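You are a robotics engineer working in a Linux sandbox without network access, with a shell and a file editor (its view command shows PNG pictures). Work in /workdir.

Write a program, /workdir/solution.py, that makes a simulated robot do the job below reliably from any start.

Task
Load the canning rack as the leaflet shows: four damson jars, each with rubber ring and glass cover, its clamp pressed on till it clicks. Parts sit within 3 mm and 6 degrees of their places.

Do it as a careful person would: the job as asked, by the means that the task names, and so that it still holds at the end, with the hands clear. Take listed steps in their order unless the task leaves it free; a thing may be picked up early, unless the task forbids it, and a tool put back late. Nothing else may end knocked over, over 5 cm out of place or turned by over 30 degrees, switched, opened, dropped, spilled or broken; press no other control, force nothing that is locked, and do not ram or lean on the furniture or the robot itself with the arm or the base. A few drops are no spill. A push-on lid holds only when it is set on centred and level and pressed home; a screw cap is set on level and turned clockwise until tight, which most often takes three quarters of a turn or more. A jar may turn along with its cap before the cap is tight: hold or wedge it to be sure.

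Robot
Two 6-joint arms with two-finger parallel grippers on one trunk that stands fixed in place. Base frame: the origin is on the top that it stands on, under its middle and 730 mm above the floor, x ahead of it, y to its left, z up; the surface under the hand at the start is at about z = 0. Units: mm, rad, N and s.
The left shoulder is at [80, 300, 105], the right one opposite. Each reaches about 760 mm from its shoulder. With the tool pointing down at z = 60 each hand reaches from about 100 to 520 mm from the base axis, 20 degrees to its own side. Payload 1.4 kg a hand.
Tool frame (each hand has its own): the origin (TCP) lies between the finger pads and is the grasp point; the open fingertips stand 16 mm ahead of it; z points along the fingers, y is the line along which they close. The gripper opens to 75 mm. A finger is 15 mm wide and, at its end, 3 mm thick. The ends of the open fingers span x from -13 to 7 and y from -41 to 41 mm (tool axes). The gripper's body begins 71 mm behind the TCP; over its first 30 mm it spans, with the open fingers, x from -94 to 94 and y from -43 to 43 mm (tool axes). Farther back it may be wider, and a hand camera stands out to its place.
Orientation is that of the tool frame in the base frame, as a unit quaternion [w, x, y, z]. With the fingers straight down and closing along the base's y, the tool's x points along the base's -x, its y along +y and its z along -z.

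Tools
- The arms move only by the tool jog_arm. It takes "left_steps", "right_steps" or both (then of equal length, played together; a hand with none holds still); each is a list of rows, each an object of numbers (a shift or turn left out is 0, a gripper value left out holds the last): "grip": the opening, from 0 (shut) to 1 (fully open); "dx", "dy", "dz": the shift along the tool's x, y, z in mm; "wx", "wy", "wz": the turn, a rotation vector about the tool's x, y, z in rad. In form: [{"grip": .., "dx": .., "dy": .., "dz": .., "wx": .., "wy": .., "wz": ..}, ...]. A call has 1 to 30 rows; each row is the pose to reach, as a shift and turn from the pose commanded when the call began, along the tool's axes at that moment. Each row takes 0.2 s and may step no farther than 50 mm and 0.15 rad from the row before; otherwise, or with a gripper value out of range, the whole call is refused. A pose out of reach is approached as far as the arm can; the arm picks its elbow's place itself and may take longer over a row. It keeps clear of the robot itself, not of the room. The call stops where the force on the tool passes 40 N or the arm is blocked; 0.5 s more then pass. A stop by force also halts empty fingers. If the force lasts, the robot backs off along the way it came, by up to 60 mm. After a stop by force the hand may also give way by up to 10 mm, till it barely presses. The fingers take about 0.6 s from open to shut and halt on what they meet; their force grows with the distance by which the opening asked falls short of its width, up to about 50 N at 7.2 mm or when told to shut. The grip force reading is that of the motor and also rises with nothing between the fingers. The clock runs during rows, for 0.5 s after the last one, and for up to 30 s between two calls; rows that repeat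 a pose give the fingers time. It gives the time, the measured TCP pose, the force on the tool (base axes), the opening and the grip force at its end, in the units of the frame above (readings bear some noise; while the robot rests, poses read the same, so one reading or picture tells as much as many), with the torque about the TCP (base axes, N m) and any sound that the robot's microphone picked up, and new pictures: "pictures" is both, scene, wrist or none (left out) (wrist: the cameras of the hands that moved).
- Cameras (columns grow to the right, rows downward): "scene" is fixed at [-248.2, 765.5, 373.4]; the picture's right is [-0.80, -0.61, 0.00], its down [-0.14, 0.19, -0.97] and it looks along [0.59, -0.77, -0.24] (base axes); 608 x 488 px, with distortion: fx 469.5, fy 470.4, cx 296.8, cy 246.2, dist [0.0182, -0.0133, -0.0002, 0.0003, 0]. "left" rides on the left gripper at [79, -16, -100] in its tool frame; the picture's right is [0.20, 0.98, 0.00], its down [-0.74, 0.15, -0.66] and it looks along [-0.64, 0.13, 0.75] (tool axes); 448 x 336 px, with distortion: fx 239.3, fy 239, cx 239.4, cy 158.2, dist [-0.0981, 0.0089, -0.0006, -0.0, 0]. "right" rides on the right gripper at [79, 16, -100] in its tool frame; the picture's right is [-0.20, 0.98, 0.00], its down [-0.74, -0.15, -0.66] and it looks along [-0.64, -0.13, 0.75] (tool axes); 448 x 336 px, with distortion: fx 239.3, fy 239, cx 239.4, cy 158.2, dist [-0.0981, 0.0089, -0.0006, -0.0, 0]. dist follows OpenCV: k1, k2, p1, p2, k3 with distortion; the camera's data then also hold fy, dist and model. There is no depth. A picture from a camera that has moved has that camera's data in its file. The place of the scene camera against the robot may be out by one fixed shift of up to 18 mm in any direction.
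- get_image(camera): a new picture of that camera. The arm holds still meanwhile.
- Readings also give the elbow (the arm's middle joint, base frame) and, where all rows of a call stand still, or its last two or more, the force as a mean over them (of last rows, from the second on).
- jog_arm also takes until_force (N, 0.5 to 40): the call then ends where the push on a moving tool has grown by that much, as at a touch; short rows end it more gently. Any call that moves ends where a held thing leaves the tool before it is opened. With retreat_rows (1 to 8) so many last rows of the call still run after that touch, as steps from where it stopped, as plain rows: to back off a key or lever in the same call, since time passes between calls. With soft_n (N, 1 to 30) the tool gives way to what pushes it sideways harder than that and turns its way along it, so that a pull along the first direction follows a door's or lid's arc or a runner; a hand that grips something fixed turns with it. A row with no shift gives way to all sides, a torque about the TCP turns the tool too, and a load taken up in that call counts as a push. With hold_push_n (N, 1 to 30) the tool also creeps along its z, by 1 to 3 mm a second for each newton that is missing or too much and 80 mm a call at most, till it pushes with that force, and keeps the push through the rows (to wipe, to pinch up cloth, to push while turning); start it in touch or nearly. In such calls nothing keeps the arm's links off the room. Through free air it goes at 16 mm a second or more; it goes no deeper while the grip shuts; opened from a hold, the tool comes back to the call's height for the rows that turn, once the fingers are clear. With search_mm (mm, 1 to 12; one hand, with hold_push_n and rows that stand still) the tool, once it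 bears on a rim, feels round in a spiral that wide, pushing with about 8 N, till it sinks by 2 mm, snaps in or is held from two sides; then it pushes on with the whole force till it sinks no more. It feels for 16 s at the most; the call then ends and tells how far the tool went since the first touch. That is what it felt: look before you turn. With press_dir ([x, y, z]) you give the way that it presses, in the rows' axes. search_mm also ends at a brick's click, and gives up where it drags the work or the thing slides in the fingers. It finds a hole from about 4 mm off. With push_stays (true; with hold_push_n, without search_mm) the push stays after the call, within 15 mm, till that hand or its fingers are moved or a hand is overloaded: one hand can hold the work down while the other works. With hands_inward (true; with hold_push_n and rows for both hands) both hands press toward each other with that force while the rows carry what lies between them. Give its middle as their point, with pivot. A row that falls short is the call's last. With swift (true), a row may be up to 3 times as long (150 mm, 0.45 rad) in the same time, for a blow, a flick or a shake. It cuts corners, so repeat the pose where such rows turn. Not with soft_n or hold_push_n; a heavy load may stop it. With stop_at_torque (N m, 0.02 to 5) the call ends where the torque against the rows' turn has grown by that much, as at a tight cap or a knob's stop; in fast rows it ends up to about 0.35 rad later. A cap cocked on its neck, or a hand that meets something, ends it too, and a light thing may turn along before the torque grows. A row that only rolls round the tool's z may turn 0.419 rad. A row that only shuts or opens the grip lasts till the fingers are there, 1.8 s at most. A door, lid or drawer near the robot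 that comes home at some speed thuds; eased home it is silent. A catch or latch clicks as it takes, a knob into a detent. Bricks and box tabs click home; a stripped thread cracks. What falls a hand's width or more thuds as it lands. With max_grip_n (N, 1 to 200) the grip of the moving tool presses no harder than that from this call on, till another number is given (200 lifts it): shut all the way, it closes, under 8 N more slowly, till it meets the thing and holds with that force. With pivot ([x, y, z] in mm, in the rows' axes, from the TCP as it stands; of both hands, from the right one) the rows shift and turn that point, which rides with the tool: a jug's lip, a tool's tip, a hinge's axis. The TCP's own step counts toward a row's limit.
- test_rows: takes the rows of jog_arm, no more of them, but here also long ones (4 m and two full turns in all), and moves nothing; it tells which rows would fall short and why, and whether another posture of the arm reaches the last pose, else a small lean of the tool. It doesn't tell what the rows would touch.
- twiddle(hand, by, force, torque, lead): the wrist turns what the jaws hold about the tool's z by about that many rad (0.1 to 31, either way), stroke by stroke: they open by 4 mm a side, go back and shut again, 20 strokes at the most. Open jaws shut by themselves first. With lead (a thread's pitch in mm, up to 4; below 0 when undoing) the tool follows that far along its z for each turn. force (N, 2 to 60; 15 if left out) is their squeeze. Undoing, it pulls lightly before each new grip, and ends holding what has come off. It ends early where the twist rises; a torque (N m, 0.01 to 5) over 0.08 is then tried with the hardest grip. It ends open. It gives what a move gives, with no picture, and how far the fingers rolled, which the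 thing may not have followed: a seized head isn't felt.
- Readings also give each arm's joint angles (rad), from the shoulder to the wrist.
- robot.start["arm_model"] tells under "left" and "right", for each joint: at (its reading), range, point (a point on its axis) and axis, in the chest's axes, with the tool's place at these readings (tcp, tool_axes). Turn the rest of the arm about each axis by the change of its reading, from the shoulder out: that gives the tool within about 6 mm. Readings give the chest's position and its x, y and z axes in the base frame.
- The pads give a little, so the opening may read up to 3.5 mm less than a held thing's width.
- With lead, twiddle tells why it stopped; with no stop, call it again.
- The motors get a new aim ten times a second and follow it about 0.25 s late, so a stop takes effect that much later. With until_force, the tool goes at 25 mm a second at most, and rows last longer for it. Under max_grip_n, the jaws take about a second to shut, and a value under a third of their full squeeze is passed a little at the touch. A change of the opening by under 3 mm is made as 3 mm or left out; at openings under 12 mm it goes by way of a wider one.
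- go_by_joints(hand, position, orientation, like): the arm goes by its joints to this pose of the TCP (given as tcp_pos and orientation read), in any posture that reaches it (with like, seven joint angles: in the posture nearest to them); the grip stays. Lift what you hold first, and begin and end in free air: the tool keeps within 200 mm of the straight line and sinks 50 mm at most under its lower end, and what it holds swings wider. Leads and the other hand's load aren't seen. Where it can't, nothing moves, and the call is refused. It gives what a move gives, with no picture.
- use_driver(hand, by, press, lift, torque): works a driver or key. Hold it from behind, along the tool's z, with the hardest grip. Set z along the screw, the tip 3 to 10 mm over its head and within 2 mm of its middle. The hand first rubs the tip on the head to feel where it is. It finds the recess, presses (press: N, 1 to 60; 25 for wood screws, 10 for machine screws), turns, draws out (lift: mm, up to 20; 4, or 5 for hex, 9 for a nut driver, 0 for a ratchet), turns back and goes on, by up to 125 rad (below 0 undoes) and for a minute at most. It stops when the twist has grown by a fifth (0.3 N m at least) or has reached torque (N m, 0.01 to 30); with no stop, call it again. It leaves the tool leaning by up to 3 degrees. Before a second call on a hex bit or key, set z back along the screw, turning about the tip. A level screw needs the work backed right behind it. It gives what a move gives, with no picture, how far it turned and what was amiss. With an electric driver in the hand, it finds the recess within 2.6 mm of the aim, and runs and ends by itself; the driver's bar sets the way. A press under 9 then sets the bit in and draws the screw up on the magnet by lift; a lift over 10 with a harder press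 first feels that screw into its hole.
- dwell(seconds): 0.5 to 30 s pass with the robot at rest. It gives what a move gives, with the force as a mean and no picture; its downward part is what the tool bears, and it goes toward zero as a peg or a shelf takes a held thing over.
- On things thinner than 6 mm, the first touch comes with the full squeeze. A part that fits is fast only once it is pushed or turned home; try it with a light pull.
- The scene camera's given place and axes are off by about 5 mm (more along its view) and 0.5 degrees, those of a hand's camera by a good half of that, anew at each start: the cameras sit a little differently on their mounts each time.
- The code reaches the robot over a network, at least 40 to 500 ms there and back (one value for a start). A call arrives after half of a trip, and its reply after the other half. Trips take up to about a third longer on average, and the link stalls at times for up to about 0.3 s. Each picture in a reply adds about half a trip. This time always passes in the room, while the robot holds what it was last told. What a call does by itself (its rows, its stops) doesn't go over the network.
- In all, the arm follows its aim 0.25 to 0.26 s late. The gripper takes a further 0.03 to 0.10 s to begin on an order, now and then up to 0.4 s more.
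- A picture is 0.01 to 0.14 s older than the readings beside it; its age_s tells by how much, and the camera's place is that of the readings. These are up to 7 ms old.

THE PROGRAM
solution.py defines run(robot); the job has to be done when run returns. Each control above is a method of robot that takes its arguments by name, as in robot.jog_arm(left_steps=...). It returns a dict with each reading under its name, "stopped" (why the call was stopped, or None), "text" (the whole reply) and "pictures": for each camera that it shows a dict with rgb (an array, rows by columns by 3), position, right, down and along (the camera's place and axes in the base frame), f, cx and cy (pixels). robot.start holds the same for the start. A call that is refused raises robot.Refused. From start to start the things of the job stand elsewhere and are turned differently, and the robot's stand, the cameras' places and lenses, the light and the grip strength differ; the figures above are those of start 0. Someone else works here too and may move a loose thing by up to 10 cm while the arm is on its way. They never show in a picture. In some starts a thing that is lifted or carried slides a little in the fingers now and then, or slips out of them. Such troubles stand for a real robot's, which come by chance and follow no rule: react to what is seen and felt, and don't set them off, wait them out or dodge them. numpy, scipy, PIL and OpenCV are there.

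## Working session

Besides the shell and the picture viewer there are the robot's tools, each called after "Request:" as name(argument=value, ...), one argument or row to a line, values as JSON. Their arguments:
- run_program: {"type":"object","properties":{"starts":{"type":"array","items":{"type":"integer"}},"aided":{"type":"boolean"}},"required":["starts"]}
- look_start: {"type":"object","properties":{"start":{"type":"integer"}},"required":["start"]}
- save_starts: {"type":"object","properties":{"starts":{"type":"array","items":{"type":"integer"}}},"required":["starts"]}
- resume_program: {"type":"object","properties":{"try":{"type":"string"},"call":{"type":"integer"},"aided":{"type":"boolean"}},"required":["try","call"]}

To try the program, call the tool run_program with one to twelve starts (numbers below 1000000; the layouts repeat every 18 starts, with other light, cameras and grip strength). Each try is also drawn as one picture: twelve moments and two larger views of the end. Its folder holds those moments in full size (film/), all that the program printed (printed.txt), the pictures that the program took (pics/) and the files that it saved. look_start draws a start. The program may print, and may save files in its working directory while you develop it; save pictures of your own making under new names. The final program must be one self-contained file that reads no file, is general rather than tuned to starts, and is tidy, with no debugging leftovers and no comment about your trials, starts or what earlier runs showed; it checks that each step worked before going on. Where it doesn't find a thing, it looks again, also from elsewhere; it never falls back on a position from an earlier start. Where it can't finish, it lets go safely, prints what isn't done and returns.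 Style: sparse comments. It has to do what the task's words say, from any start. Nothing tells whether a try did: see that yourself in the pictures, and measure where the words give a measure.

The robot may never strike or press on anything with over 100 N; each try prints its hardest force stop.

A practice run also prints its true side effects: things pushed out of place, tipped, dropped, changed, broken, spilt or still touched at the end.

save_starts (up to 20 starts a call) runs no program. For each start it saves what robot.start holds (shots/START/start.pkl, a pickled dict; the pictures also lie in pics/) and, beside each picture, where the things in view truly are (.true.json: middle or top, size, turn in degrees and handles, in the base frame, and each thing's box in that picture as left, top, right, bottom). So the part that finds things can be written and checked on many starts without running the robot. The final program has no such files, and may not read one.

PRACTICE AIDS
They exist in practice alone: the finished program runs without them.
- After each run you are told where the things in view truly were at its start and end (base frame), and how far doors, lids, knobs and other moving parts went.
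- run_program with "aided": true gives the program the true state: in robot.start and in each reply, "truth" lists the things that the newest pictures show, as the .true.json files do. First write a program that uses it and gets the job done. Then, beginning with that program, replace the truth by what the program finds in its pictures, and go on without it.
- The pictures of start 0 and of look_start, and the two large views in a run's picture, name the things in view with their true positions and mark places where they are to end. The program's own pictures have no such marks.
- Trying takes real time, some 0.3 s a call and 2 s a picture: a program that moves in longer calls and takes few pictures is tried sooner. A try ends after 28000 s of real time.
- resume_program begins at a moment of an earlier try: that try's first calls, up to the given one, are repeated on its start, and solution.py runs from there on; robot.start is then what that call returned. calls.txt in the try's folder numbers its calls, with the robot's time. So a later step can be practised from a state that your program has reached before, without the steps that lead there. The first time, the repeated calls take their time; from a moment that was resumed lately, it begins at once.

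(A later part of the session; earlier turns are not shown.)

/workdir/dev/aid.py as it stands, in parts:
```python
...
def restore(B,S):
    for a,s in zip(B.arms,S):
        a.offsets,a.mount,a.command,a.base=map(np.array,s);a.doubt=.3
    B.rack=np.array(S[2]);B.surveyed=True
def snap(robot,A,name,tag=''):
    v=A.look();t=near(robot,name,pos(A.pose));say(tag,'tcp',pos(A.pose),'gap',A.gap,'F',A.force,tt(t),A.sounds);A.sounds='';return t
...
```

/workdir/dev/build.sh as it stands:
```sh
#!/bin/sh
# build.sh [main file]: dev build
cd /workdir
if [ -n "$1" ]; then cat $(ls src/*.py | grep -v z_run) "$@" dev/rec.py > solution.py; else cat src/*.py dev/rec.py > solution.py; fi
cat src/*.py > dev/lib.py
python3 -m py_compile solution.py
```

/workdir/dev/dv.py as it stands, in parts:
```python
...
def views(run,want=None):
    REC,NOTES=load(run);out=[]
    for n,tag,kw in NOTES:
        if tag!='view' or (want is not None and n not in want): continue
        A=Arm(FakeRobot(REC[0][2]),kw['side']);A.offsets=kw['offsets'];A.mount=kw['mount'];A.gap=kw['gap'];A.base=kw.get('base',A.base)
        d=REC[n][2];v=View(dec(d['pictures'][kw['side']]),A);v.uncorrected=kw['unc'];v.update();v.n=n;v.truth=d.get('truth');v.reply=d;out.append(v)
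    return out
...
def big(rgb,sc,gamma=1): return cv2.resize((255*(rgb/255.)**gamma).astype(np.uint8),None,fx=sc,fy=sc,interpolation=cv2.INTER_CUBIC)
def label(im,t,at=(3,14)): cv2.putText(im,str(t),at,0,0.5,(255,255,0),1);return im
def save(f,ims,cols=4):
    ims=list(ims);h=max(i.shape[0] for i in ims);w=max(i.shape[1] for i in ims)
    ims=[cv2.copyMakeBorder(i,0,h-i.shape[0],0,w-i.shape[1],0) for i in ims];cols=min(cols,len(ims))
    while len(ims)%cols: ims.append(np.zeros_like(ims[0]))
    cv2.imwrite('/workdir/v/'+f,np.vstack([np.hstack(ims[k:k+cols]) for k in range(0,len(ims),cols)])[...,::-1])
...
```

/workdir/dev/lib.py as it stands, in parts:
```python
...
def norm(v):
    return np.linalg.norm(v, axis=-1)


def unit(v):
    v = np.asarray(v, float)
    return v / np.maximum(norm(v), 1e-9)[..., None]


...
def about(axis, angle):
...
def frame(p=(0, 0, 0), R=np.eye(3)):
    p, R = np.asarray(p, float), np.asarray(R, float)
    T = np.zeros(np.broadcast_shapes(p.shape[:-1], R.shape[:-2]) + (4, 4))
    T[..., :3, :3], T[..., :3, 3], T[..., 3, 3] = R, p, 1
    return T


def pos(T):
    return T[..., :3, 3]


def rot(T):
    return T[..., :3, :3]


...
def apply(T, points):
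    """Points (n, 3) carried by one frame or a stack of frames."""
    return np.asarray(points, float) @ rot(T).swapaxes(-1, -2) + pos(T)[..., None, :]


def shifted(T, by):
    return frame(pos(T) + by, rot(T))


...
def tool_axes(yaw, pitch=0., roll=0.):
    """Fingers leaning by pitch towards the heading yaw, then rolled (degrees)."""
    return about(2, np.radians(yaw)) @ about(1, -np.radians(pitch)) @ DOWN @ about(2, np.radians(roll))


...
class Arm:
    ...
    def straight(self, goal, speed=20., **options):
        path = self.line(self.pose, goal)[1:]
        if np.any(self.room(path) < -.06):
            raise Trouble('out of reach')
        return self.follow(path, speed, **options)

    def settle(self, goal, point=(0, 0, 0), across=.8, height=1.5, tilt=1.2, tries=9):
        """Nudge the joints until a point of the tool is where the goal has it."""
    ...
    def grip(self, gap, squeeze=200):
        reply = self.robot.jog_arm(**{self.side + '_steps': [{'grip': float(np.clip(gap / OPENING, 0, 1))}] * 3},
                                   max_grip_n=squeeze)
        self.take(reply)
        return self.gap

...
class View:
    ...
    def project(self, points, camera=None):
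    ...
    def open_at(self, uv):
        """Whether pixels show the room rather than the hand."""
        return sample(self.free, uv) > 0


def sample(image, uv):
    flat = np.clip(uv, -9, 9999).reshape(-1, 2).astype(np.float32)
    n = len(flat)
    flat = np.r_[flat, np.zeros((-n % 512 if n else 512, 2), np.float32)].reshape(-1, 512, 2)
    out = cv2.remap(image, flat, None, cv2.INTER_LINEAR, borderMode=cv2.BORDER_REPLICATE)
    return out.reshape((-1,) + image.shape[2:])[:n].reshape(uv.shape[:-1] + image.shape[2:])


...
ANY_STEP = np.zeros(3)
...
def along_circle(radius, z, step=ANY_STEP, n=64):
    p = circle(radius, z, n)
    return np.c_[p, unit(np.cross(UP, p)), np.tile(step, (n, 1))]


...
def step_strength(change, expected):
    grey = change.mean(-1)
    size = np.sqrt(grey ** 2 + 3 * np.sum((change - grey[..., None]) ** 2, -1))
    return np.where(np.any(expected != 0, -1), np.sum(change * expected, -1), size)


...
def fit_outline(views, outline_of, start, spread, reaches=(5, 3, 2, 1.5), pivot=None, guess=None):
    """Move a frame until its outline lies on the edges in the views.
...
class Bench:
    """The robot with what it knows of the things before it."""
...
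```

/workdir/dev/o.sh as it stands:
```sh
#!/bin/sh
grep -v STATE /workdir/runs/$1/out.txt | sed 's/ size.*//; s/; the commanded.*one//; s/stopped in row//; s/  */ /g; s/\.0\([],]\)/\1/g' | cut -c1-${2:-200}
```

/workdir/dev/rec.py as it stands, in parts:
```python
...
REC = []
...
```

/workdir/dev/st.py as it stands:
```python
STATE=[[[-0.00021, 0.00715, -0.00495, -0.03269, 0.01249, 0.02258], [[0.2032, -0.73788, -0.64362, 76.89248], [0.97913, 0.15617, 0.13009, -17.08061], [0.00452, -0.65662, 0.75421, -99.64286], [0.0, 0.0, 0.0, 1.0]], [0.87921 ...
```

```bash
cd /workdir && dev/o.sh 016_start2
```

```text
[2] --- 0 200 30 4 0 tcp [ 289.68 -189.13 66.62] gap 75.0 F [-3.1 -0.3 -1.5] [292, -190, 27] tilt 0 yaw -90.0 z [26, 29]
[10] shut tcp [ 290.57 -191.02 31.57] gap 56.0 F [ 0.2 -0.4 0.1] [292, -191, 28] tilt 1 yaw -90.0 z [26, 29]
[12] 4 (right hand): the held thing left the tool tcp [ 292.38 -190.27 64.82] gap 0.0 F [ 1.5 -0.1 -0.8] [296, -178, 27] tilt 30 yaw -73.0 z [6, 48]
[15] left tcp [ 291.39 -190.21 60.12] gap 74.6 F [0.4 0.5 1. ] [296, -179, 27] tilt 29 yaw -73.0 z [6, 47]
[17] --- 0 200 6 4 0 tcp [ 289.64 -190.37 67.97] gap 74.6 F [ 0.2 0.7 -1.8] [296, -179, 27] tilt 29 yaw -73.0 z [6, 47]
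[27] shut tcp [ 292.4 -284.95 31.52] gap 56.2 F [0.4 0.9 0.7] [292, -284, 28] tilt 1 yaw -90.0 z [26, 29]
[29] 4 (right hand): the held thing left the tool tcp [ 292. -285.58 40.8 ] gap 42.0 F [ 0.3 0.9 -3.4] [292, -285, 32] tilt 0 yaw -90.0 z [31, 34]
[32] left tcp [ 289.2 -285.52 61.42] gap 75.0 F [-0.4 -0.8 -1.3] [292, -285, 27] tilt 0 yaw -90.0 z [26, 29]
[34] --- 0 15 30 4 0 tcp [ 291.65 -284.92 66.6 ] gap 75.0 F [-1.1 -0.5 -1.9] [292, -285, 27] tilt 0 yaw -90.0 z [26, 29]
[49] shut tcp [ 293.57 -284.89 32.15] gap 56.4 F [-1.1 0.7 0.1] [292, -284, 27] tilt 0 yaw -90.0 z [26, 29]
[51] 5 (right hand): the held thing left the tool tcp [ 289.74 -285.62 67.62] gap 40.3 F [ 0.1 0.1 -1.2] [294, -285, 27] tilt 0 yaw -90.0 z [26, 29]
[54] left tcp [ 291.34 -285.05 59.01] gap 75.0 F [-0.1 0.7 0.6] [294, -285, 27] tilt 0 yaw -90.0 z [26, 29]
[56] --- 0 15 6 4 0 tcp [ 291.87 -285.94 70.22] gap 75.0 F [ 0. -0.7 -1.2] [294, -285, 27] tilt 0 yaw -90.0 z [26, 29]
[63] shut tcp [ 293.67 -285.14 31.62] gap 56.4 F [-0.3 0.5 -0.7] [294, -285, 27] tilt 0 yaw -90.0 z [26, 29]
[65] 8 (right hand): the held thing left the tool tcp [ 291.51 -285.48 61.73] gap 34.0 F [ 0.3 -0.6 -1.5] [293, -284, 27] tilt 0 yaw -89.0 z [26, 29]
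[68] left tcp [ 288.98 -284.73 60.57] gap 74.6 F [-3.1 -1.2 -1.1] [293, -284, 27] tilt 0 yaw -89.0 z [26, 29]
[70] --- 40 200 30 4 0 tcp [ 292.95 -285.5 67.74] gap 74.6 F [-0.5 0. -1.4] [293, -284, 27] tilt 0 yaw -89.0 z [26, 29]
[78] shut tcp [ 294.32 -284.62 31.23] gap 56.2 F [-2.3 -0.5 1.1] [293, -284, 27] tilt 0 yaw -89.0 z [26, 29]
[80] 5 (right hand): the held thing left the tool tcp [ 292.23 -285.74 69.5 ] gap 38.4 F [-0.5 -0.4 -1.3] [290, -285, 27] tilt 0 yaw -88.0 z [26, 29]
[83] left tcp [ 291.92 -284.86 60.1 ] gap 75.0 F [ 1. -0.8 1. ] [290, -285, 27] tilt 0 yaw -88.0 z [26, 29]
[85] --- 0 200 45 4 0 tcp [ 290.29 -286.22 67.83] gap 75.0 F [-0.8 -0.5 -1.8] [290, -285, 27] tilt 0 yaw -88.0 z [26, 29]
[95] shut tcp [ 289.65 -284.98 31.21] gap 56.0 F [ 1. 0.2 -0.6] [290, -284, 27] tilt 0 yaw -88.0 z [26, 29]
[97] 3 (right hand): the held thing left the tool tcp [ 291.58 -285.43 69.68] gap 0.0 F [-0.7 0.7 -1.6] [228, -322, 23] tilt 20 yaw -140.0 z [8, 38]
[100] left tcp [ 291.54 -285. 59.18] gap 74.4 F [0.5 1.3 0.8] [228, -322, 23] tilt 20 yaw -140.0 z [8, 38]
[102] --- 0 15 15 4 8 tcp [ 298.14 -286.4 67.27] gap 74.4 F [-2.2 -0.7 -1.6] [228, -322, 23] tilt 20 yaw -140.0 z [8, 38]
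[114] shut tcp [ 402.69 -284.57 31.13] gap 55.3 F [ 0. -0.2 0.3] [392, -283, 27] tilt 1 yaw -90.0 z [26, 29]
[116] 5 (right hand): the held thing left the tool tcp [ 399.46 -284.27 64.27] gap 35.8 F [ 0. 0.2 -1.2] [392, -283, 27] tilt 0 yaw -92.0 z [26, 29]
[119] left tcp [ 400.82 -284.23 60.4 ] gap 75.0 F [2.7 0.7 0.3] [392, -283, 27] tilt 0 yaw -92.0 z [26, 29]
[121] --- 0 200 15 4 -8 tcp [ 380.82 -285.84 65.96] gap 75.0 F [3.4 0.1 0.5] [392, -283, 27] tilt 0 yaw -92.0 z [26, 29]
[130] shut tcp [ 386.16 -284.5 30.89] gap 55.9 F [ 1.1 -0.7 0.1] [392, -283, 28] tilt 1 yaw -92.0 z [26, 29]
[132] 4 (right hand): the held thing left the tool tcp [ 387.19 -285.1 45.04] gap 41.8 F [-0.8 0.1 -3.3] [391, -285, 32] tilt 0 yaw -91.0 z [31, 34]
[135] left tcp [ 381.11 -285.57 59.51] gap 74.8 F [-0.9 0.6 -2.3] [391, -285, 27] tilt 0 yaw -91.0 z [26, 29]
[137] --- 0 6 30 4 0 tcp [ 392.23 -284.39 68.46] gap 74.8 F [-3.2 0.3 -0.9] [391, -285, 27] tilt 0 yaw -91.0 z [26, 29]
[147] shut tcp [ 389.72 -284.62 30.96] gap 56.8 F [-2.2 -1.5 0.6] [391, -284, 28] tilt 1 yaw -91.0 z [26, 29]
[149] 5 (right hand): the held thing left the tool tcp [ 391.68 -285.54 67.66] gap 43.9 F [-0.9 0. -1.7] [398, -280, 27] tilt 28 yaw -86.0 z [7, 47]
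[152] left tcp [ 392.64 -284.89 61.48] gap 74.9 F [1. 0.3 1. ] [397, -280, 26] tilt 27 yaw -87.0 z [7, 45]
[154] --- 0 25 15 4 0 tcp [ 389.93 -285.85 68.63] gap 74.9 F [-2.7 -0.5 -1.3] [397, -280, 26] tilt 27 yaw -87.0 z [7, 45]
[161] shut tcp [ 389.33 -190.34 32.52] gap 56.3 F [0.1 0.1 0. ] [392, -190, 27] tilt 0 yaw -90.0 z [26, 29]
[163] 6 (right hand): the held thing left the tool tcp [ 391.81 -189.06 65.88] gap 25.4 F [ 0.3 0.1 -1.3] [394, -190, 27] tilt 0 yaw -90.0 z [26, 29]
[166] left tcp [ 392.22 -189.31 59.82] gap 75.0 F [3.3 1.7 1.3] [394, -190, 27] tilt 0 yaw -90.0 z [26, 29]
cpu 2
```

```bash
cd /workdir && cat > dev/e13.py <<'E'
def run(robot):
    B=Bench(robot);restore(B,STATE);L,R=B.arms;A=R;J,RI,CO='damson jar','rubber sealing ring','glass jar cover'
    spots=[(292,-190),(292,-285),(392,-285),(392,-190)]
    for gap,F,sp,dz in ((45,200,4,4),(48,200,4,4),(44,200,10,4),(45,25,4,4),(45,200,4,6),(46,200,2,4)):
        while spots:
            c=np.array([*spots[0],27.5]);G=frame(c+[0,0,dz],tool_axes(0,5))
            A.straight(shifted(G,[0,0,35]),25);t=snap(robot,A,RI,f'--- {gap} {F} {sp} {dz}')
            if t['tilt']<3 and abs(t['centre'][2]-27)<=1 and norm(t['centre']-c)<5: break
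            spots.pop(0)
        else: return
        A.settle(shifted(G,[0,0,25]));A.straight(G,8);A.settle(G,tries=3)
        A.grip(gap,F);snap(robot,A,RI,'shut')
        for k in (8,11,20,35):
            ok=A.straight(shifted(G,[0,0,k]),sp);t=snap(robot,A,RI,str(A.stop)+str(REC[-1][2]['right_finger_force']))
        if t['centre'][2]>36:
            A.straight(shifted(G,[0,40,50]),30);A.straight(shifted(G,[0,0,35]),30);t=snap(robot,A,RI,'shaken')
            off=np.array(t['centre'])-pos(A.pose);G=frame(c+[0,0,6]-off+[0,-1.,0],rot(G))
            A.straight(shifted(G,[0,0,9]),8);A.settle(shifted(G,[0,0,9]));A.straight(G,4);snap(robot,A,RI,'back')
        A.grip(75);A.straight(shifted(G,[0,0,30]),10);snap(robot,A,RI,'left')
E
dev/build.sh dev/aid.py dev/st.py dev/e13.py
```

```text
(no output)
```

Request:
resume_program(
  try="014_start2",
  call=38,
  aided=true,
)

```text
start 2: the program ran to its end; ended at 213 s after 134 calls; force stops 0; side effects: none; picture: runs/017_start2/film.png
truly, at the start (base frame, mm): damson jar middle [147.0, 124.0, 28.0], turned 91.0 degrees; rubber sealing ring middle [292.0, -190.0, 27.0], turned -90.0 degrees; glass jar cover middle [292.0, 395.0, 29.0], turned -90.0 degrees; rubber sealing ring middle [292.0, -285.0, 27.0], turned -90.0 degrees; glass jar cover middle [392.0, 395.0, 29.0], turned -90.0 degrees; damson jar middle [392.0, 195.0, 47.0], turned -81.0 degrees; rubber sealing ring middle [392.0, -190.0, 27.0], turned -90.0 degrees; glass jar cover middle [492.0, 295.0, 29.0], turned -90.0 degrees; damson jar middle [369.0, 305.0, 47.0], turned -69.0 degrees; rubber sealing ring middle [392.0, -285.0, 27.0], turned -90.0 degrees; glass jar cover middle [492.0, 195.0, 29.0], turned -90.0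 degrees; spring clamp middle [237.0, -346.0, 19.0], turned 150.0 degrees; spring clamp middle [491.0, -453.0, 19.0], turned 135.0 degrees; spring clamp middle [503.0, -146.0, 19.0], turned -173.0 degrees; spring clamp middle [516.0, -299.0, 19.0], turned -179.0 degrees; canning leaflet middle [651.0, 355.0, 133.0], turned -90.0 degrees
truly, at the end (base frame, mm):
```

```bash
cd /workdir && dev/o.sh 017_start2
```

```text
[2] --- 45 200 4 4 tcp [ 289.68 -189.13 66.62] gap 75.0 F [-3.1 -0.3 -1.5] [292, -190, 27] tilt 0 yaw -90.0 z [26, 29]
[8] shut tcp [ 291.01 -190.86 31.86] gap 56.2 F [ 0.8 -0.1 -0.2] [292, -191, 28] tilt 0 yaw -90.0 z [26, 29]
[10] 5 (right hand): the held thing left the tool0.1 tcp [ 290.91 -190.79 40.02] gap 45.1 F [ 0.6 -0.1 -2.3] [291, -191, 33] tilt 0 yaw -88.0 z [31, 34]
[12] None1.5 tcp [ 288.56 -191.05 41.27] gap 45.4 F [-1. -0.5 -1. ] [289, -191, 32] tilt 0 yaw -89.0 z [31, 34]
[14] None0.0 tcp [ 293.8 -189.55 52.68] gap 45.0 F [-0.6 0.1 -1.5] [293, -188, 30] tilt 7 yaw -74.0 z [24, 35]
[16] None0.2 tcp [ 291.58 -189.92 65.67] gap 45.0 F [ 0.3 0.3 -0.6] [293, -189, 27] tilt 0 yaw -74.0 z [26, 29]
[19] left tcp [ 294.48 -189.02 59.82] gap 75.0 F [0.6 0.1 1.2] [293, -189, 27] tilt 0 yaw -74.0 z [26, 29]
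[21] --- 48 200 4 4 tcp [ 291.19 -189.96 68.3 ] gap 75.0 F [ 1.1 -0.4 -2.4] [293, -189, 27] tilt 0 yaw -74.0 z [26, 29]
[25] shut tcp [ 293.13 -190.43 31.35] gap 55.2 F [-0.1 -0.9 3.6] [293, -190, 27] tilt 0 yaw -74.0 z [26, 29]
[27] 5 (right hand): the held thing left the tool0.9 tcp [ 290.72 -190.95 39.49] gap 48.4 F [ 0.2 -0.3 -0.1] [289, -191, 32] tilt 3 yaw -75.0 z [29, 35]
[29] None20.1 tcp [ 289.35 -189.78 42.56] gap 42.0 F [-0.6 -2.6 -3.8] [288, -190, 32] tilt 0 yaw -76.0 z [31, 34]
[31] None0.4 tcp [ 292.93 -190.28 51.13] gap 47.9 F [ 0. 0.2 -1.1] [293, -193, 30] tilt 7 yaw -77.0 z [25, 35]
[33] None0.1 tcp [ 292.62 -190.24 66.95] gap 47.9 F [-0.3 0.6 -1.3] [292, -194, 30] tilt 8 yaw -77.0 z [24, 36]
[36] left tcp [ 293.8 -190.41 60.29] gap 74.9 F [ 1.2 -0.2 1.6] [292, -194, 30] tilt 8 yaw -77.0 z [24, 36]
[38] --- 44 200 10 4 tcp [ 290.36 -191.02 66.79] gap 74.9 F [-0.6 -1.1 -1.9] [292, -194, 30] tilt 8 yaw -77.0 z [24, 36]
[40] --- 44 200 10 4 tcp [ 293.19 -282.84 65.77] gap 74.9 F [2.3 0.6 0.5] [292, -285, 27] tilt 0 yaw -90.0 z [26, 29]
[52] shut tcp [ 293.86 -284.98 31.59] gap 56.2 F [-0.2 -0.2 -1. ] [292, -284, 27] tilt 0 yaw -90.0 z [26, 29]
[54] 3 (right hand): the held thing left the tool1.7 tcp [ 292.51 -285.17 41.08] gap 44.2 F [-0.3 -0.4 -0.4] [290, -285, 32] tilt 0 yaw -90.0 z [31, 34]
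[56] 3 (right hand): the held thing left the tool2.0 tcp [ 290.56 -284.95 42.31] gap 44.3 F [-0.4 0. 0.1] [288, -284, 32] tilt 0 yaw -90.0 z [31, 34]
[58] None0.1 tcp [ 290.67 -285.07 51.99] gap 43.9 F [-0.9 -0.1 -0.9] [288, -287, 32] tilt 5 yaw -90.0 z [27, 36]
[60] None0.0 tcp [ 290.56 -285.29 66.22] gap 43.9 F [ 0. 0.9 -2.2] [290, -286, 27] tilt 0 yaw -90.0 z [26, 29]
[63] left tcp [ 294.26 -284.67 59.07] gap 74.9 F [-0.1 0.8 0.7] [290, -286, 27] tilt 0 yaw -90.0 z [26, 29]
[65] --- 45 25 4 4 tcp [ 291.47 -285.41 68.25] gap 74.9 F [-0.5 -0.3 -1.8] [290, -286, 27] tilt 0 yaw -90.0 z [26, 29]
[72] shut tcp [ 290.13 -284.7 31.26] gap 56.2 F [ 1. -0.1 -0.4] [290, -284, 28] tilt 0 yaw -90.0 z [26, 29]
[74] 6 (right hand): the held thing left the tool0.9 tcp [ 291.86 -285.29 40.81] gap 45.1 F [-0.4 -0.3 -2. ] [292, -285, 32] tilt 0 yaw -87.0 z [31, 34]
[76] None1.7 tcp [ 289.81 -284.94 41.38] gap 45.2 F [-2. 0.1 -0.1] [290, -284, 32] tilt 0 yaw -88.0 z [31, 34]
[78] None0.1 tcp [ 291.63 -285.43 52.57] gap 45.0 F [-0.3 -0.5 -2.1] [292, -285, 27] tilt 0 yaw -85.0 z [26, 29]
[80] None0.0 tcp [ 291.99 -284.5 68.14] gap 45.0 F [-1.1 0.6 -1.5] [292, -285, 27] tilt 0 yaw -85.0 z [26, 29]
[83] left tcp [ 294.06 -285.19 59.53] gap 75.0 F [0.1 0.9 1.6] [292, -285, 27] tilt 0 yaw -85.0 z [26, 29]
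[85] --- 45 200 4 6 tcp [ 290.78 -284.87 68.57] gap 75.0 F [-0.3 -0.2 -1.9] [292, -285, 27] tilt 0 yaw -85.0 z [26, 29]
[99] shut tcp [ 293.03 -284.93 32.41] gap 55.9 F [-1.3 -0.5 -0.1] [293, -285, 28] tilt 1 yaw -85.0 z [26, 29]
[101] 5 (right hand): the held thing left the tool0.0 tcp [ 293.17 -284.43 41.8 ] gap 45.0 F [-1. 0.3 -1.2] [292, -194, 30] tilt 8 yaw -77.0 z [24, 36]
[103] None0.0 tcp [ 290.37 -285.54 43.95] gap 45.0 F [-1.3 1.4 -0.2] [292, -194, 30] tilt 8 yaw -77.0 z [24, 36]
[105] None0.0 tcp [ 291.83 -284.54 53.53] gap 45.0 F [ 0.3 0.9 -1.2] [292, -194, 30] tilt 8 yaw -77.0 z [24, 36]
[107] None0.0 tcp [ 291.11 -285.66 68.88] gap 45.0 F [ 0. 0. -1.2] [292, -194, 30] tilt 8 yaw -77.0 z [24, 36]
[110] left tcp [ 294.13 -284.43 60.97] gap 75.0 F [ 0.2 -0.4 0.3] [292, -194, 30] tilt 8 yaw -77.0 z [24, 36]
[112] --- 46 200 2 4 tcp [ 291.65 -285.48 69.04] gap 75.0 F [-0.5 -0.1 -1.2] [292, -194, 30] tilt 8 yaw -77.0 z [24, 36]
[114] --- 46 200 2 4 tcp [ 389.46 -284.76 65.43] gap 75.0 F [-3.6 0.7 -1. ] [392, -285, 27] tilt 0 yaw -90.0 z [26, 29]
[123] shut tcp [ 389.78 -284.64 31.42] gap 56.0 F [-1.2 -0.2 0. ] [392, -285, 27] tilt 0 yaw -90.0 z [26, 29]
[125] 8 (right hand): the held thing left the tool0.1 tcp [ 392.9 -286.28 38.97] gap 45.6 F [-0.2 0.5 -0.6] [392, -285, 27] tilt 0 yaw -90.0 z [26, 29]
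[127] None0.0 tcp [ 390.74 -285.21 41.87] gap 45.6 F [ 3.2 -0.9 -1.3] [392, -285, 27] tilt 0 yaw -90.0 z [26, 29]
[129] None0.0 tcp [ 391.24 -285.53 49.66] gap 45.6 F [ 0. -1.1 -0.5] [392, -285, 27] tilt 0 yaw -90.0 z [26, 29]
[131] None0.1 tcp [ 390.73 -284.68 67.16] gap 45.6 F [ 0.2 -0.3 -1. ] [392, -285, 27] tilt 0 yaw -90.0 z [26, 29]
[134] left tcp [ 394.25 -284.8 62.25] gap 74.6 F [-0.2 1. 1.5] [392, -285, 27] tilt 0 yaw -90.0 z [26, 29]
cpu 1
```

View /workdir/runs/017_start2/film.png

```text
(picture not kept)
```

```bash
cd /workdir/dev && cat > t.py <<'E'
from dv import *
V=views('017_start2')
ims=[]
for v in V:
    if v.n in (10,12,14,27,29,54,56,58,99,101,125,127):
        c=v.project(pos(v.tool)+rot(v.tool)@[0,0,8]);o=np.round(c-[75,60]).astype(int)
        im=v.rgb[o[1]:o[1]+120,o[0]:o[0]+150]
        ims.append(label(big(im,3,.7),f'{v.n} gap {v.gap} z {v.tool[2,3]:.1f}'))
save('a.png',ims,4)
E
python3 t.py
```

```text
(no output)
```

View /workdir/v/a.png

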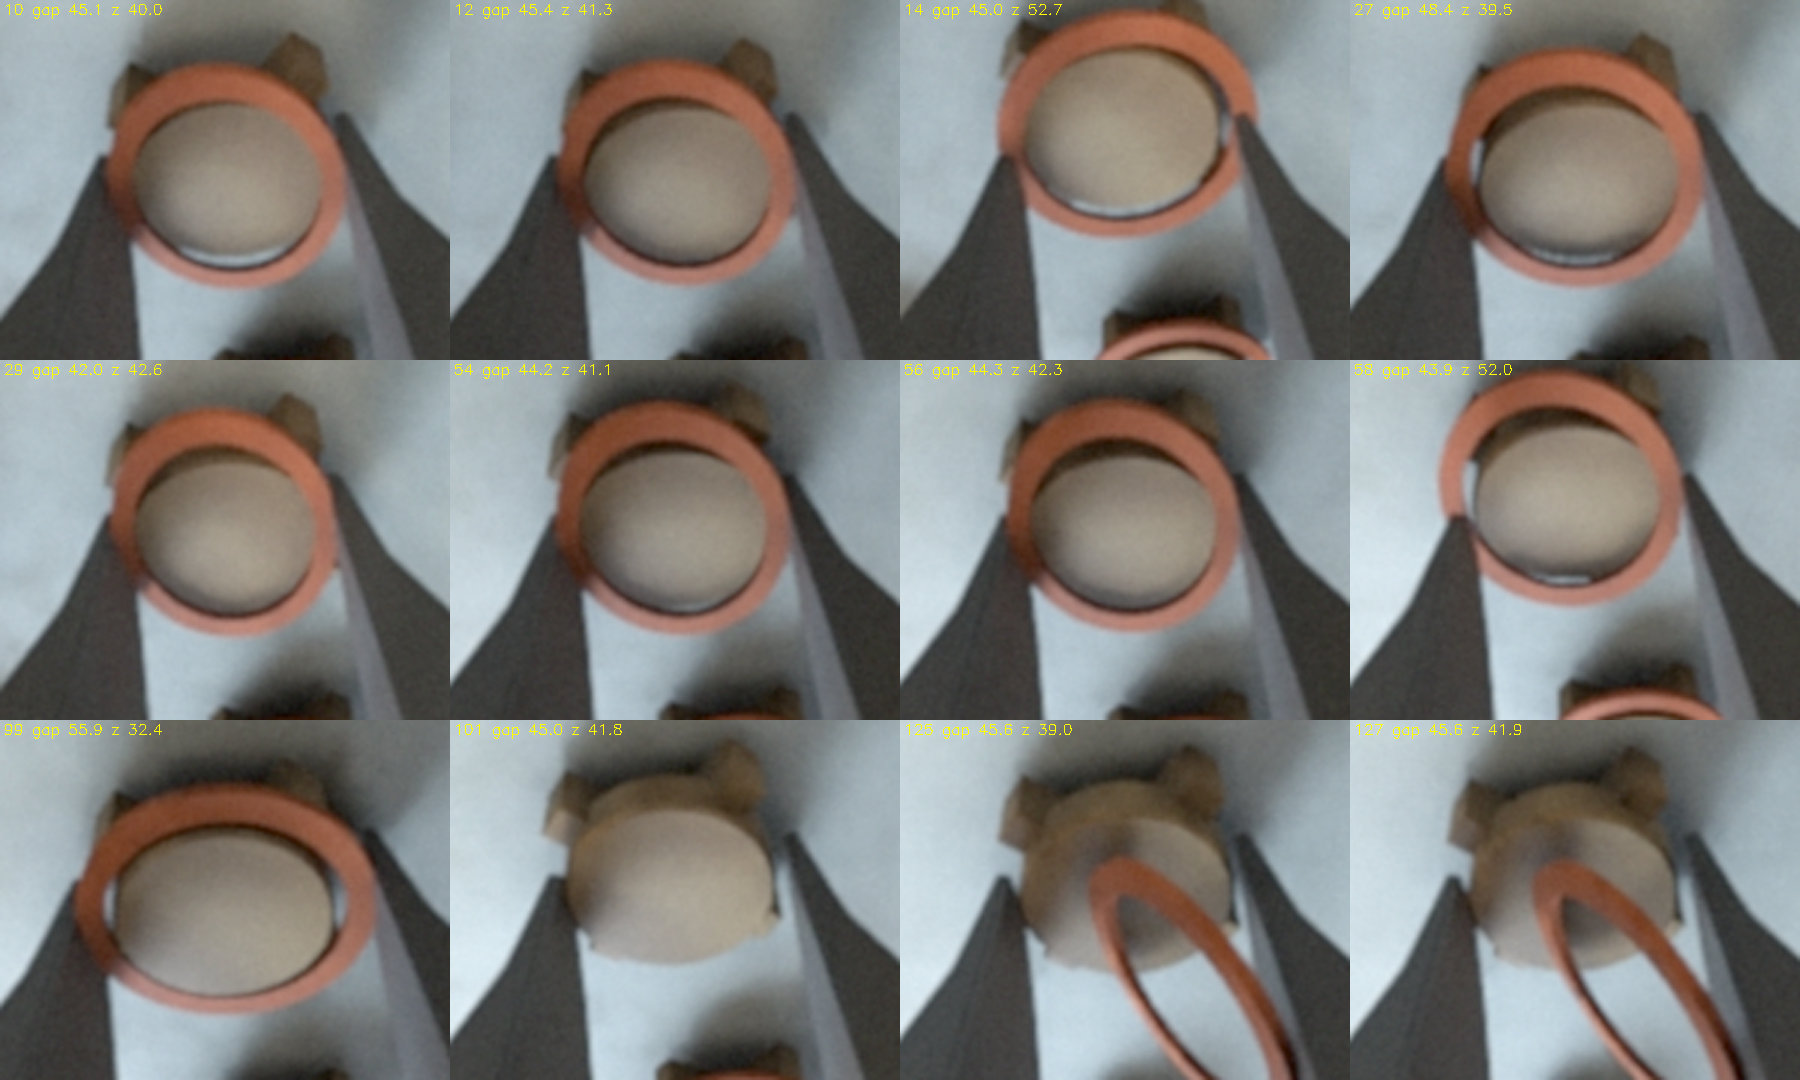

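```bash
cd /workdir/dev
cat > t.py <<'E'
from dv import *
def crop(v,p,r=45,sc=5,g=.8):
    c=v.project(np.array(p,float));o=np.round(c-r).astype(int)
    im=cv2.copyMakeBorder(v.rgb,200,200,200,200,0)[o[1]+200:o[1]+200+2*r,o[0]+200:o[0]+200+2*r]
    return label(big(im,sc,g),v.n)
V=views('012_start2')
print([(v.n,np.round(pos(v.camera)).tolist()) for v in V if 34<v.n<78])
ims=[crop(v,(392,195,58),100,2.25) for v in V if 35<=v.n<=44][:4]+[crop(v,(326,52,75),75,3) for v in V if 69<=v.n<=77][:4]
save('a.png',ims,4)
E
python3 t.py
```

```text
[(36, [347.0, 219.0, 190.0]), (38, [330.0, 83.0, 123.0]), (41, [404.0, 286.0, 150.0]), (44, [298.0, 208.0, 206.0]), (47, [298.0, 208.0, 158.0]), (49, [298.0, 208.0, 158.0]), (51, [295.0, 208.0, 185.0]), (59, [247.0, 104.0, 189.0]), (60, [247.0, 104.0, 189.0]), (62, [248.0, 103.0, 178.0]), (64, [247.0, 103.0, 170.0]), (66, [247.0, 104.0, 165.0]), (68, [248.0, 104.0, 165.0]), (70, [245.0, 105.0, 222.0]), (72, [337.0, 79.0, 229.0]), (74, [217.0, -20.0, 157.0]), (76, [283.0, 178.0, 146.0])]
```

View /workdir/v/a.png

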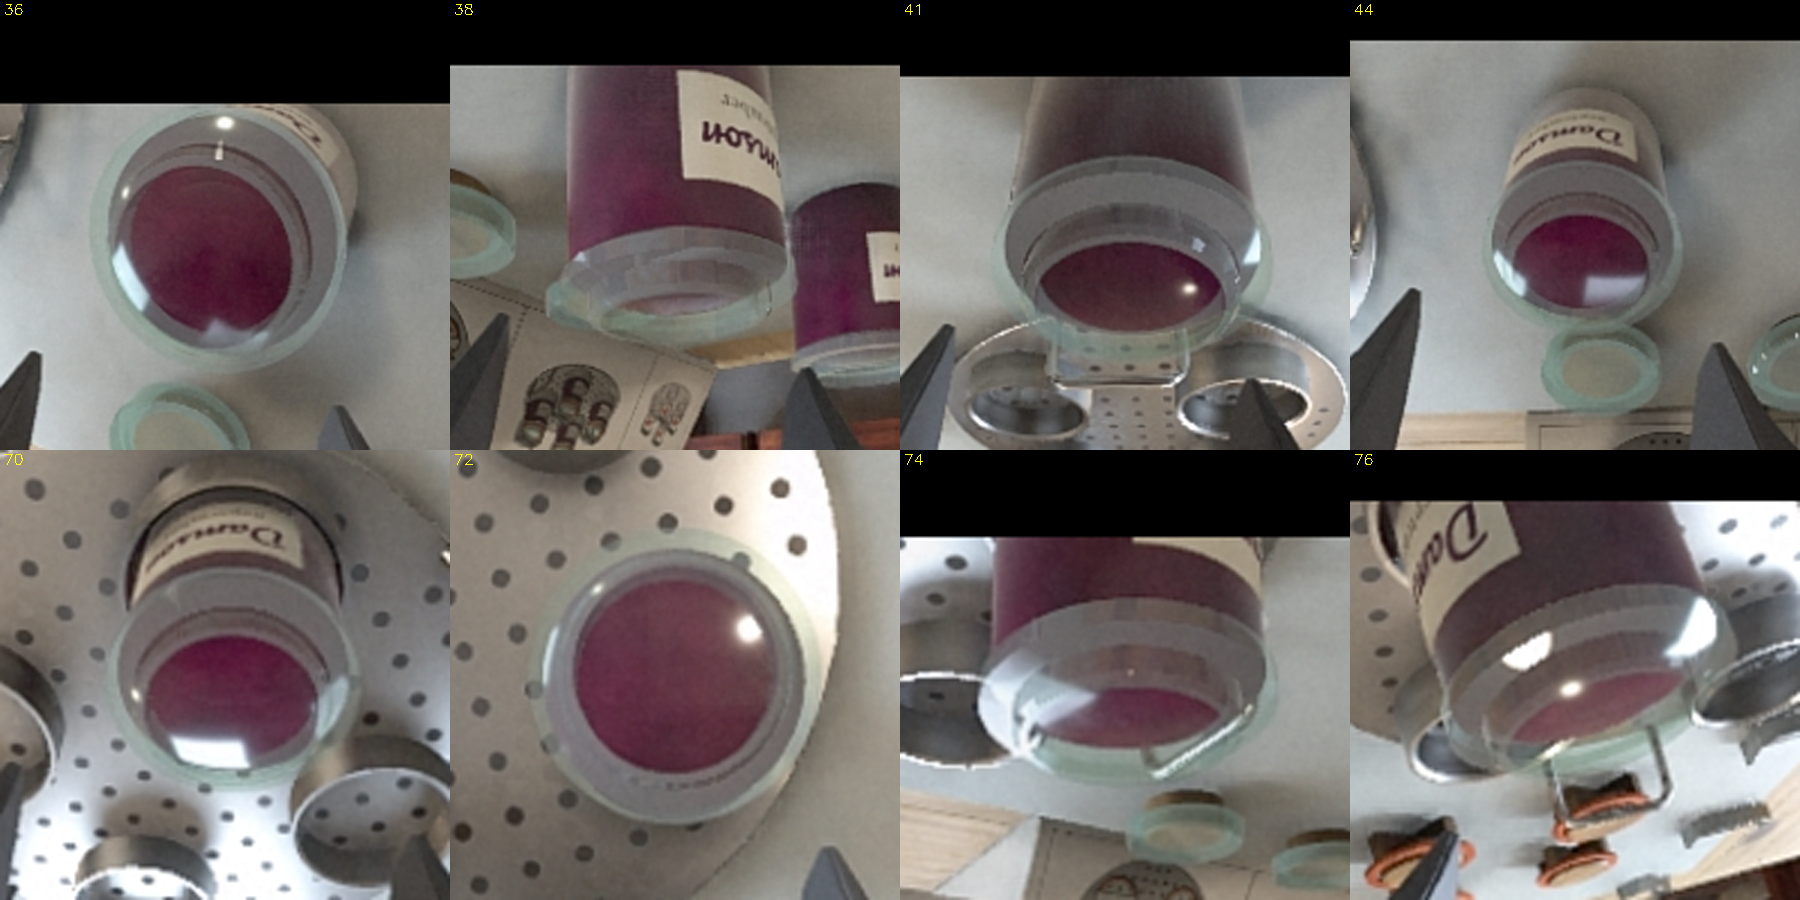

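```bash
cd /workdir/dev && cat > prof.py <<'E'
from dv import *
def rzmap(V,Ts,R,Z,blur=.7):
    out=[]
    for v,T in zip(V,Ts):
        sm=cv2.GaussianBlur(v.log,(0,0),blur);gy,gx=np.gradient(sm,axis=(0,1))
        t=np.arange(90)*2*np.pi/90
        P=np.stack(np.broadcast_arrays(R[None,:,None]*np.cos(t),R[None,:,None]*np.sin(t),Z[:,None,None]),-1)
        W=P@rot(T).T+pos(T);uv=v.project(W);tg=unit(np.roll(uv,-1,2)-np.roll(uv,1,2));n=np.stack([tg[...,1],-tg[...,0]],-1)
        x,y=sample(gx,uv),sample(gy,uv)
        a=step_strength(x*n[...,:1]+y*n[...,1:],ANY_STEP);b=step_strength(x*n[...,1:]-y*n[...,:1],ANY_STEP)
        ok=v.open_at(uv)
        out.append((np.tanh(np.maximum(a-b,0)/.06)*ok).sum(-1)/np.maximum(ok.sum(-1),40))
    return np.array(out)
def show(m,R,Z,sc=5):
    im=cv2.applyColorMap(np.clip((m-m.min())/(m.max()-m.min())*255,0,255).astype(np.uint8),cv2.COLORMAP_INFERNO)[::-1,:,::-1]
    im=cv2.resize(np.ascontiguousarray(im),None,fx=sc,fy=sc,interpolation=cv2.INTER_NEAREST)
    for i,r in enumerate(R):
        if abs(r/2-round(r/2))<1e-6: cv2.putText(im,f'{r:.0f}',(i*sc-6,10),0,.35,(0,255,255))
    for i,z in enumerate(Z[::-1]):
        if abs(z/2-round(z/2))<1e-6: cv2.putText(im,f'{z:.0f}',(0,i*sc+6),0,.35,(0,255,255))
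    return im
def peaks(m,R,Z,n=8):
    pk=np.argwhere(m==ndimage.maximum_filter(m,5));pk=sorted(pk,key=lambda p:-m[tuple(p)])[:n]
    return [(round(R[j],2),round(Z[i],2),round(float(m[i,j]),2)) for i,j in pk]
E
cat > t.py <<'E'
from prof import *
V=views('012_start2');ims=[]
def go(ns,cs,R,Z,ol):
    vs=[v for v in V if v.n in ns];Ts=[]
    for v,c in zip(vs,cs):
        ax=rot(v.camera);S=np.zeros((6,2));S[:3]=ax[:,:2]*2
        T,s=fit_outline([v],lambda *_:ol,frame(c),S);Ts.append(T);print(v.n,pos(T)-c,round(s,2))
    m=rzmap(vs,Ts,R,Z);print(peaks(m.mean(0),R,Z));ims.append(show(m.mean(0),R,Z))
R=np.arange(14,32,.25)
go((89,91,94,96,99),[np.array([292,-190,26.])]*5,R,np.arange(-8,12,.25),along_circle(28.3,1.5))
go((79,81,84,86,157),[np.array([292,395,23.])]*5,R,np.arange(-4,16,.25),np.r_[along_circle(29,0),along_circle(19,9)])
go((36,38,41,44,70,72,74,76),[np.array([392,195,12.])]*4+[np.array([326,52,18.])]*4,R,np.arange(50,76,.25),np.r_[along_circle(29,66),along_circle(29,60),along_circle(19,66)])
save('a.png',ims,3)
E
python3 t.py
```

```text
89 [0.09 0.08 0.07] 0.51
91 [-0.3   0.12  1.12] 0.77
94 [-0.38  0.03 -0.27] 0.48
96 [ 0.89 -0.23  0.47] 0.55
99 [ 1.39 -0.53  1.48] 0.7
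[(np.float64(29.25), np.float64(2.5), 0.96), (np.float64(22.75), np.float64(3.75), 0.89), (np.float64(21.25), np.float64(5.25), 0.85), (np.float64(26.5), np.float64(6.25), 0.71), (np.float64(20.25), np.float64(-5.0), 0.38), (np.float64(31.75), np.float64(11.75), 0.23)]
79 [0.28 0.71 0.14] 0.78
81 [ 0.57 -0.32 -2.15] 0.6
84 [-0.2   0.13 -1.71] 0.55
86 [-0.78  0.48 -0.87] 0.61
157 [-0.27  0.18 -0.16] 0.63
[(np.float64(18.75), np.float64(9.0), 0.71), (np.float64(27.25), np.float64(14.0), 0.58), (np.float64(28.75), np.float64(12.75), 0.55), (np.float64(28.75), np.float64(3.25), 0.53), (np.float64(29.5), np.float64(6.5), 0.32), (np.float64(20.75), np.float64(-3.5), 0.31), (np.float64(29.25), np.float64(-0.5), 0.29), (np.float64(20.0), np.float64(0.25), 0.29)]
36 [-0.48 -0.4  -0.4 ] 0.36
38 [-0.19  0.01 -0.73] 0.43
41 [ 0.24  0.19 -0.52] 0.38
44 [ 0.22  1.72 -0.05] 0.45
70 [-0.36 -0.02 -0.36] 0.45
72 [1.23 1.54 0.31] 0.64
74 [-0.29  0.4  -0.46] 0.47
76 [ 0.57  0.21 -0.56] 0.45
[(np.float64(19.75), np.float64(71.25), 0.62), (np.float64(20.5), np.float64(62.5), 0.58), (np.float64(27.0), np.float64(59.0), 0.56), (np.float64(18.5), np.float64(69.25), 0.54), (np.float64(16.5), np.float64(65.25), 0.48), (np.float64(27.25), np.float64(50.0), 0.47), (np.float64(22.5), np.float64(65.25), 0.44), (np.float64(28.75), np.float64(65.75), 0.44)]
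```

View /workdir/v/a.png

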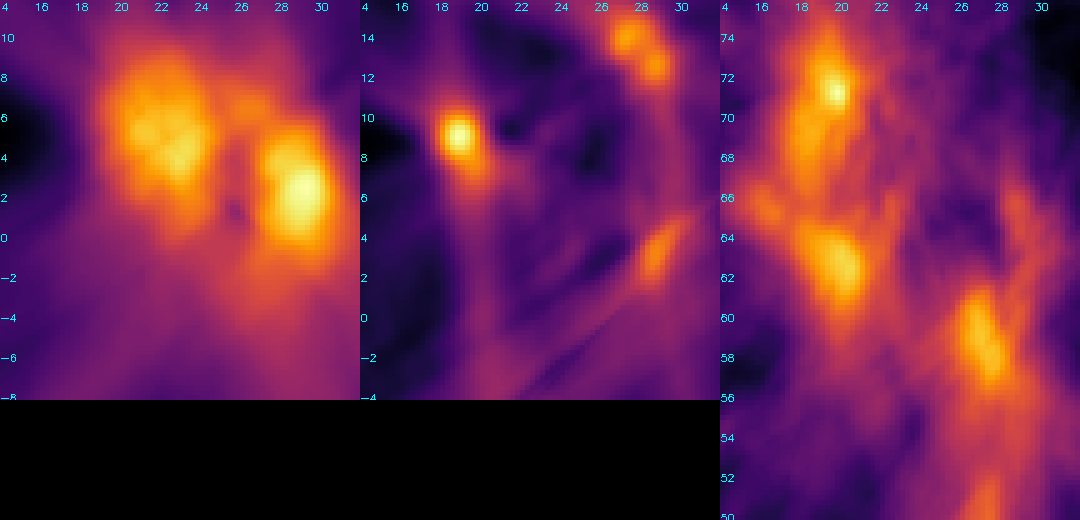

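```bash
cd /workdir && cat > dev/e14.py <<'E'
def run(robot):
    B=Bench(robot);restore(B,STATE);L,R=B.arms;A=R;J,RI,CO='damson jar','rubber sealing ring','glass jar cover'
    for (x,y),tilt,lift,d,s in (((292,-190),9,3.5,5.5,1),((292,-285),12,4,6,-1),((392,-285),9,4.5,7,-1),((392,-190),14,4,8,1)):
        c=np.array([x,y,27.25]);R0=tool_axes(0,0);P=np.array([0,0,8.]);G=frame(c-R0@P,R0)
        A.straight(shifted(G,[0,0,35]),25);A.grip(75);t=snap(robot,A,RI,f'--- {tilt} {lift} {d} {s}')
        A.settle(shifted(G,[0,0,25]));A.straight(G,8);A.settle(G,tries=3)
        A.grip(55,6);snap(robot,A,RI,'shut');G=A.pose;c=apply(G,[P])[0]
        R1=about(0,-s*np.radians(tilt))@rot(G);G1=frame(c+[0,0,lift]-R1@P,R1)
        A.straight(G1,6);snap(robot,A,RI,f'tilted {A.stop} {apply(A.pose,[P])[0]}')
        G2=shifted(G1,[0,s*d,0]);A.straight(G2,2,touching=True);snap(robot,A,RI,f'shifted {A.stop} {apply(A.pose,[P])[0]}')
        A.grip(70);t=snap(robot,A,RI,'open');A.straight(shifted(G2,[0,0,25]),10);t=snap(robot,A,RI,'up')
        rc=np.array(t['centre']);off=rc-[x,y,0];k=np.radians(t['tilt'])
        Rr=about(0,-s*k);W=rc+Rr@[0,s*25.75,0];R2=Rr@tool_axes(0,0)
        G=frame(W-R2@[0,0,12.],R2);A.grip(9);H=shifted(G,-R2[:,2]*15);A.straight(H,10);A.settle(H,across=.5);snap(robot,A,RI,f'over {W}')
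        A.straight(G,3,touching=True);snap(robot,A,RI,'in');A.grip(0,12);snap(robot,A,RI,'wall')
        A.straight(shifted(G,[0,0,25]),8);snap(robot,A,RI,f'lift {A.stop}')
        G=frame(pos(G)+[0,0,45],R0);A.straight(G,20);A.straight(shifted(G,[0,50,0]),35);A.straight(G,35);t=snap(robot,A,RI,f'shaken {A.stop}')
        if t['centre'][2]>45:
            off=np.array(t['centre'])-pos(A.pose);G=frame(np.array([x,y,34.])-off,R0);A.straight(shifted(G,[0,0,6]),8);A.settle(shifted(G,[0,0,6]));A.straight(G,3,touching=True);snap(robot,A,RI,'back')
        A.grip(14);A.straight(shifted(A.pose,[0,0,25]),10);snap(robot,A,RI,'left')
E
dev/build.sh dev/aid.py dev/st.py dev/e14.py
```

```text
(no output)
```

Request:
resume_program(
  try="014_start2",
  call=38,
  aided=true,
)

```text
start 2: the program ran to its end; ended at 277 s after 168 calls; force stops 0; side effects: none; picture: runs/018_start2/film.png
truly, at the start (base frame, mm): damson jar middle [147.0, 124.0, 28.0], turned 91.0 degrees; rubber sealing ring middle [292.0, -190.0, 27.0], turned -90.0 degrees; glass jar cover middle [292.0, 395.0, 29.0], turned -90.0 degrees; rubber sealing ring middle [292.0, -285.0, 27.0], turned -90.0 degrees; glass jar cover middle [392.0, 395.0, 29.0], turned -90.0 degrees; damson jar middle [392.0, 195.0, 47.0], turned -81.0 degrees; rubber sealing ring middle [392.0, -190.0, 27.0], turned -90.0 degrees; glass jar cover middle [492.0, 295.0, 29.0], turned -90.0 degrees; damson jar middle [369.0, 305.0, 47.0], turned -69.0 degrees; rubber sealing ring middle [392.0, -285.0, 27.0], turned -90.0 degrees; glass jar cover middle [492.0, 195.0, 29.0], turned -90.0 degrees; spring clamp middle [237.0, -346.0, 19.0], turned 150.0 degrees; spring clamp middle [491.0, -453.0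, 19.0], turned 135.0 degrees; spring clamp middle [503.0, -146.0, 19.0], turned -173.0 degrees; spring clamp middle [516.0, -299.0, 19.0], turned -179.0 degrees; canning leaflet middle [651.0, 355.0, 133.0], turned -90.0 degrees
truly, at the end (base frame, mm): damson jar middle [147.0, 124.0, 28.0], turned 91.0 degrees; rubber sealing ring middle [293.0, -190.0, 27.0], turned -90.0 degrees; glass jar cover middle [292.0, 395.0, 29.0], turned -90.0 degrees; rubber sealing ring middle [292.0, -295.0, 27.0], turned -93.0 degrees; glass jar cover middle [392.0, 395.0, 29.0], turned -90.0 degrees; damson jar middle [392.0, 195.0, 47.0], turned -81.0 degrees; rubber sealing ring middle [387.0, -185.0, 26.0], turned -91.0 degrees; glass jar cover middle [492.0, 295.0, 29.0], turned -90.0 degrees; damson jar middle [369.0, 305.0, 47.0], turned -69.0 degrees; rubber sealing ring middle [393.0, -286.0, 27.0], turned -92.0 degrees; glass jar cover middle [492.0, 195.0, 29.0], turned -90.0 degrees; spring clamp middle [237.0, -346.0, 19.0], turned 150.0 degrees; spring clamp middle [491.0, -453.0, 19.0], turned 135.0 degrees; spring clamp middle [503.0, -146.0, 19.0], turned -173.0 degrees; spring clamp middle [516.0, -299.0, 19.0], turned -179.0 degrees; canning rack middle [377.0, 0.0, 34.0], turned -90.0 degrees
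```

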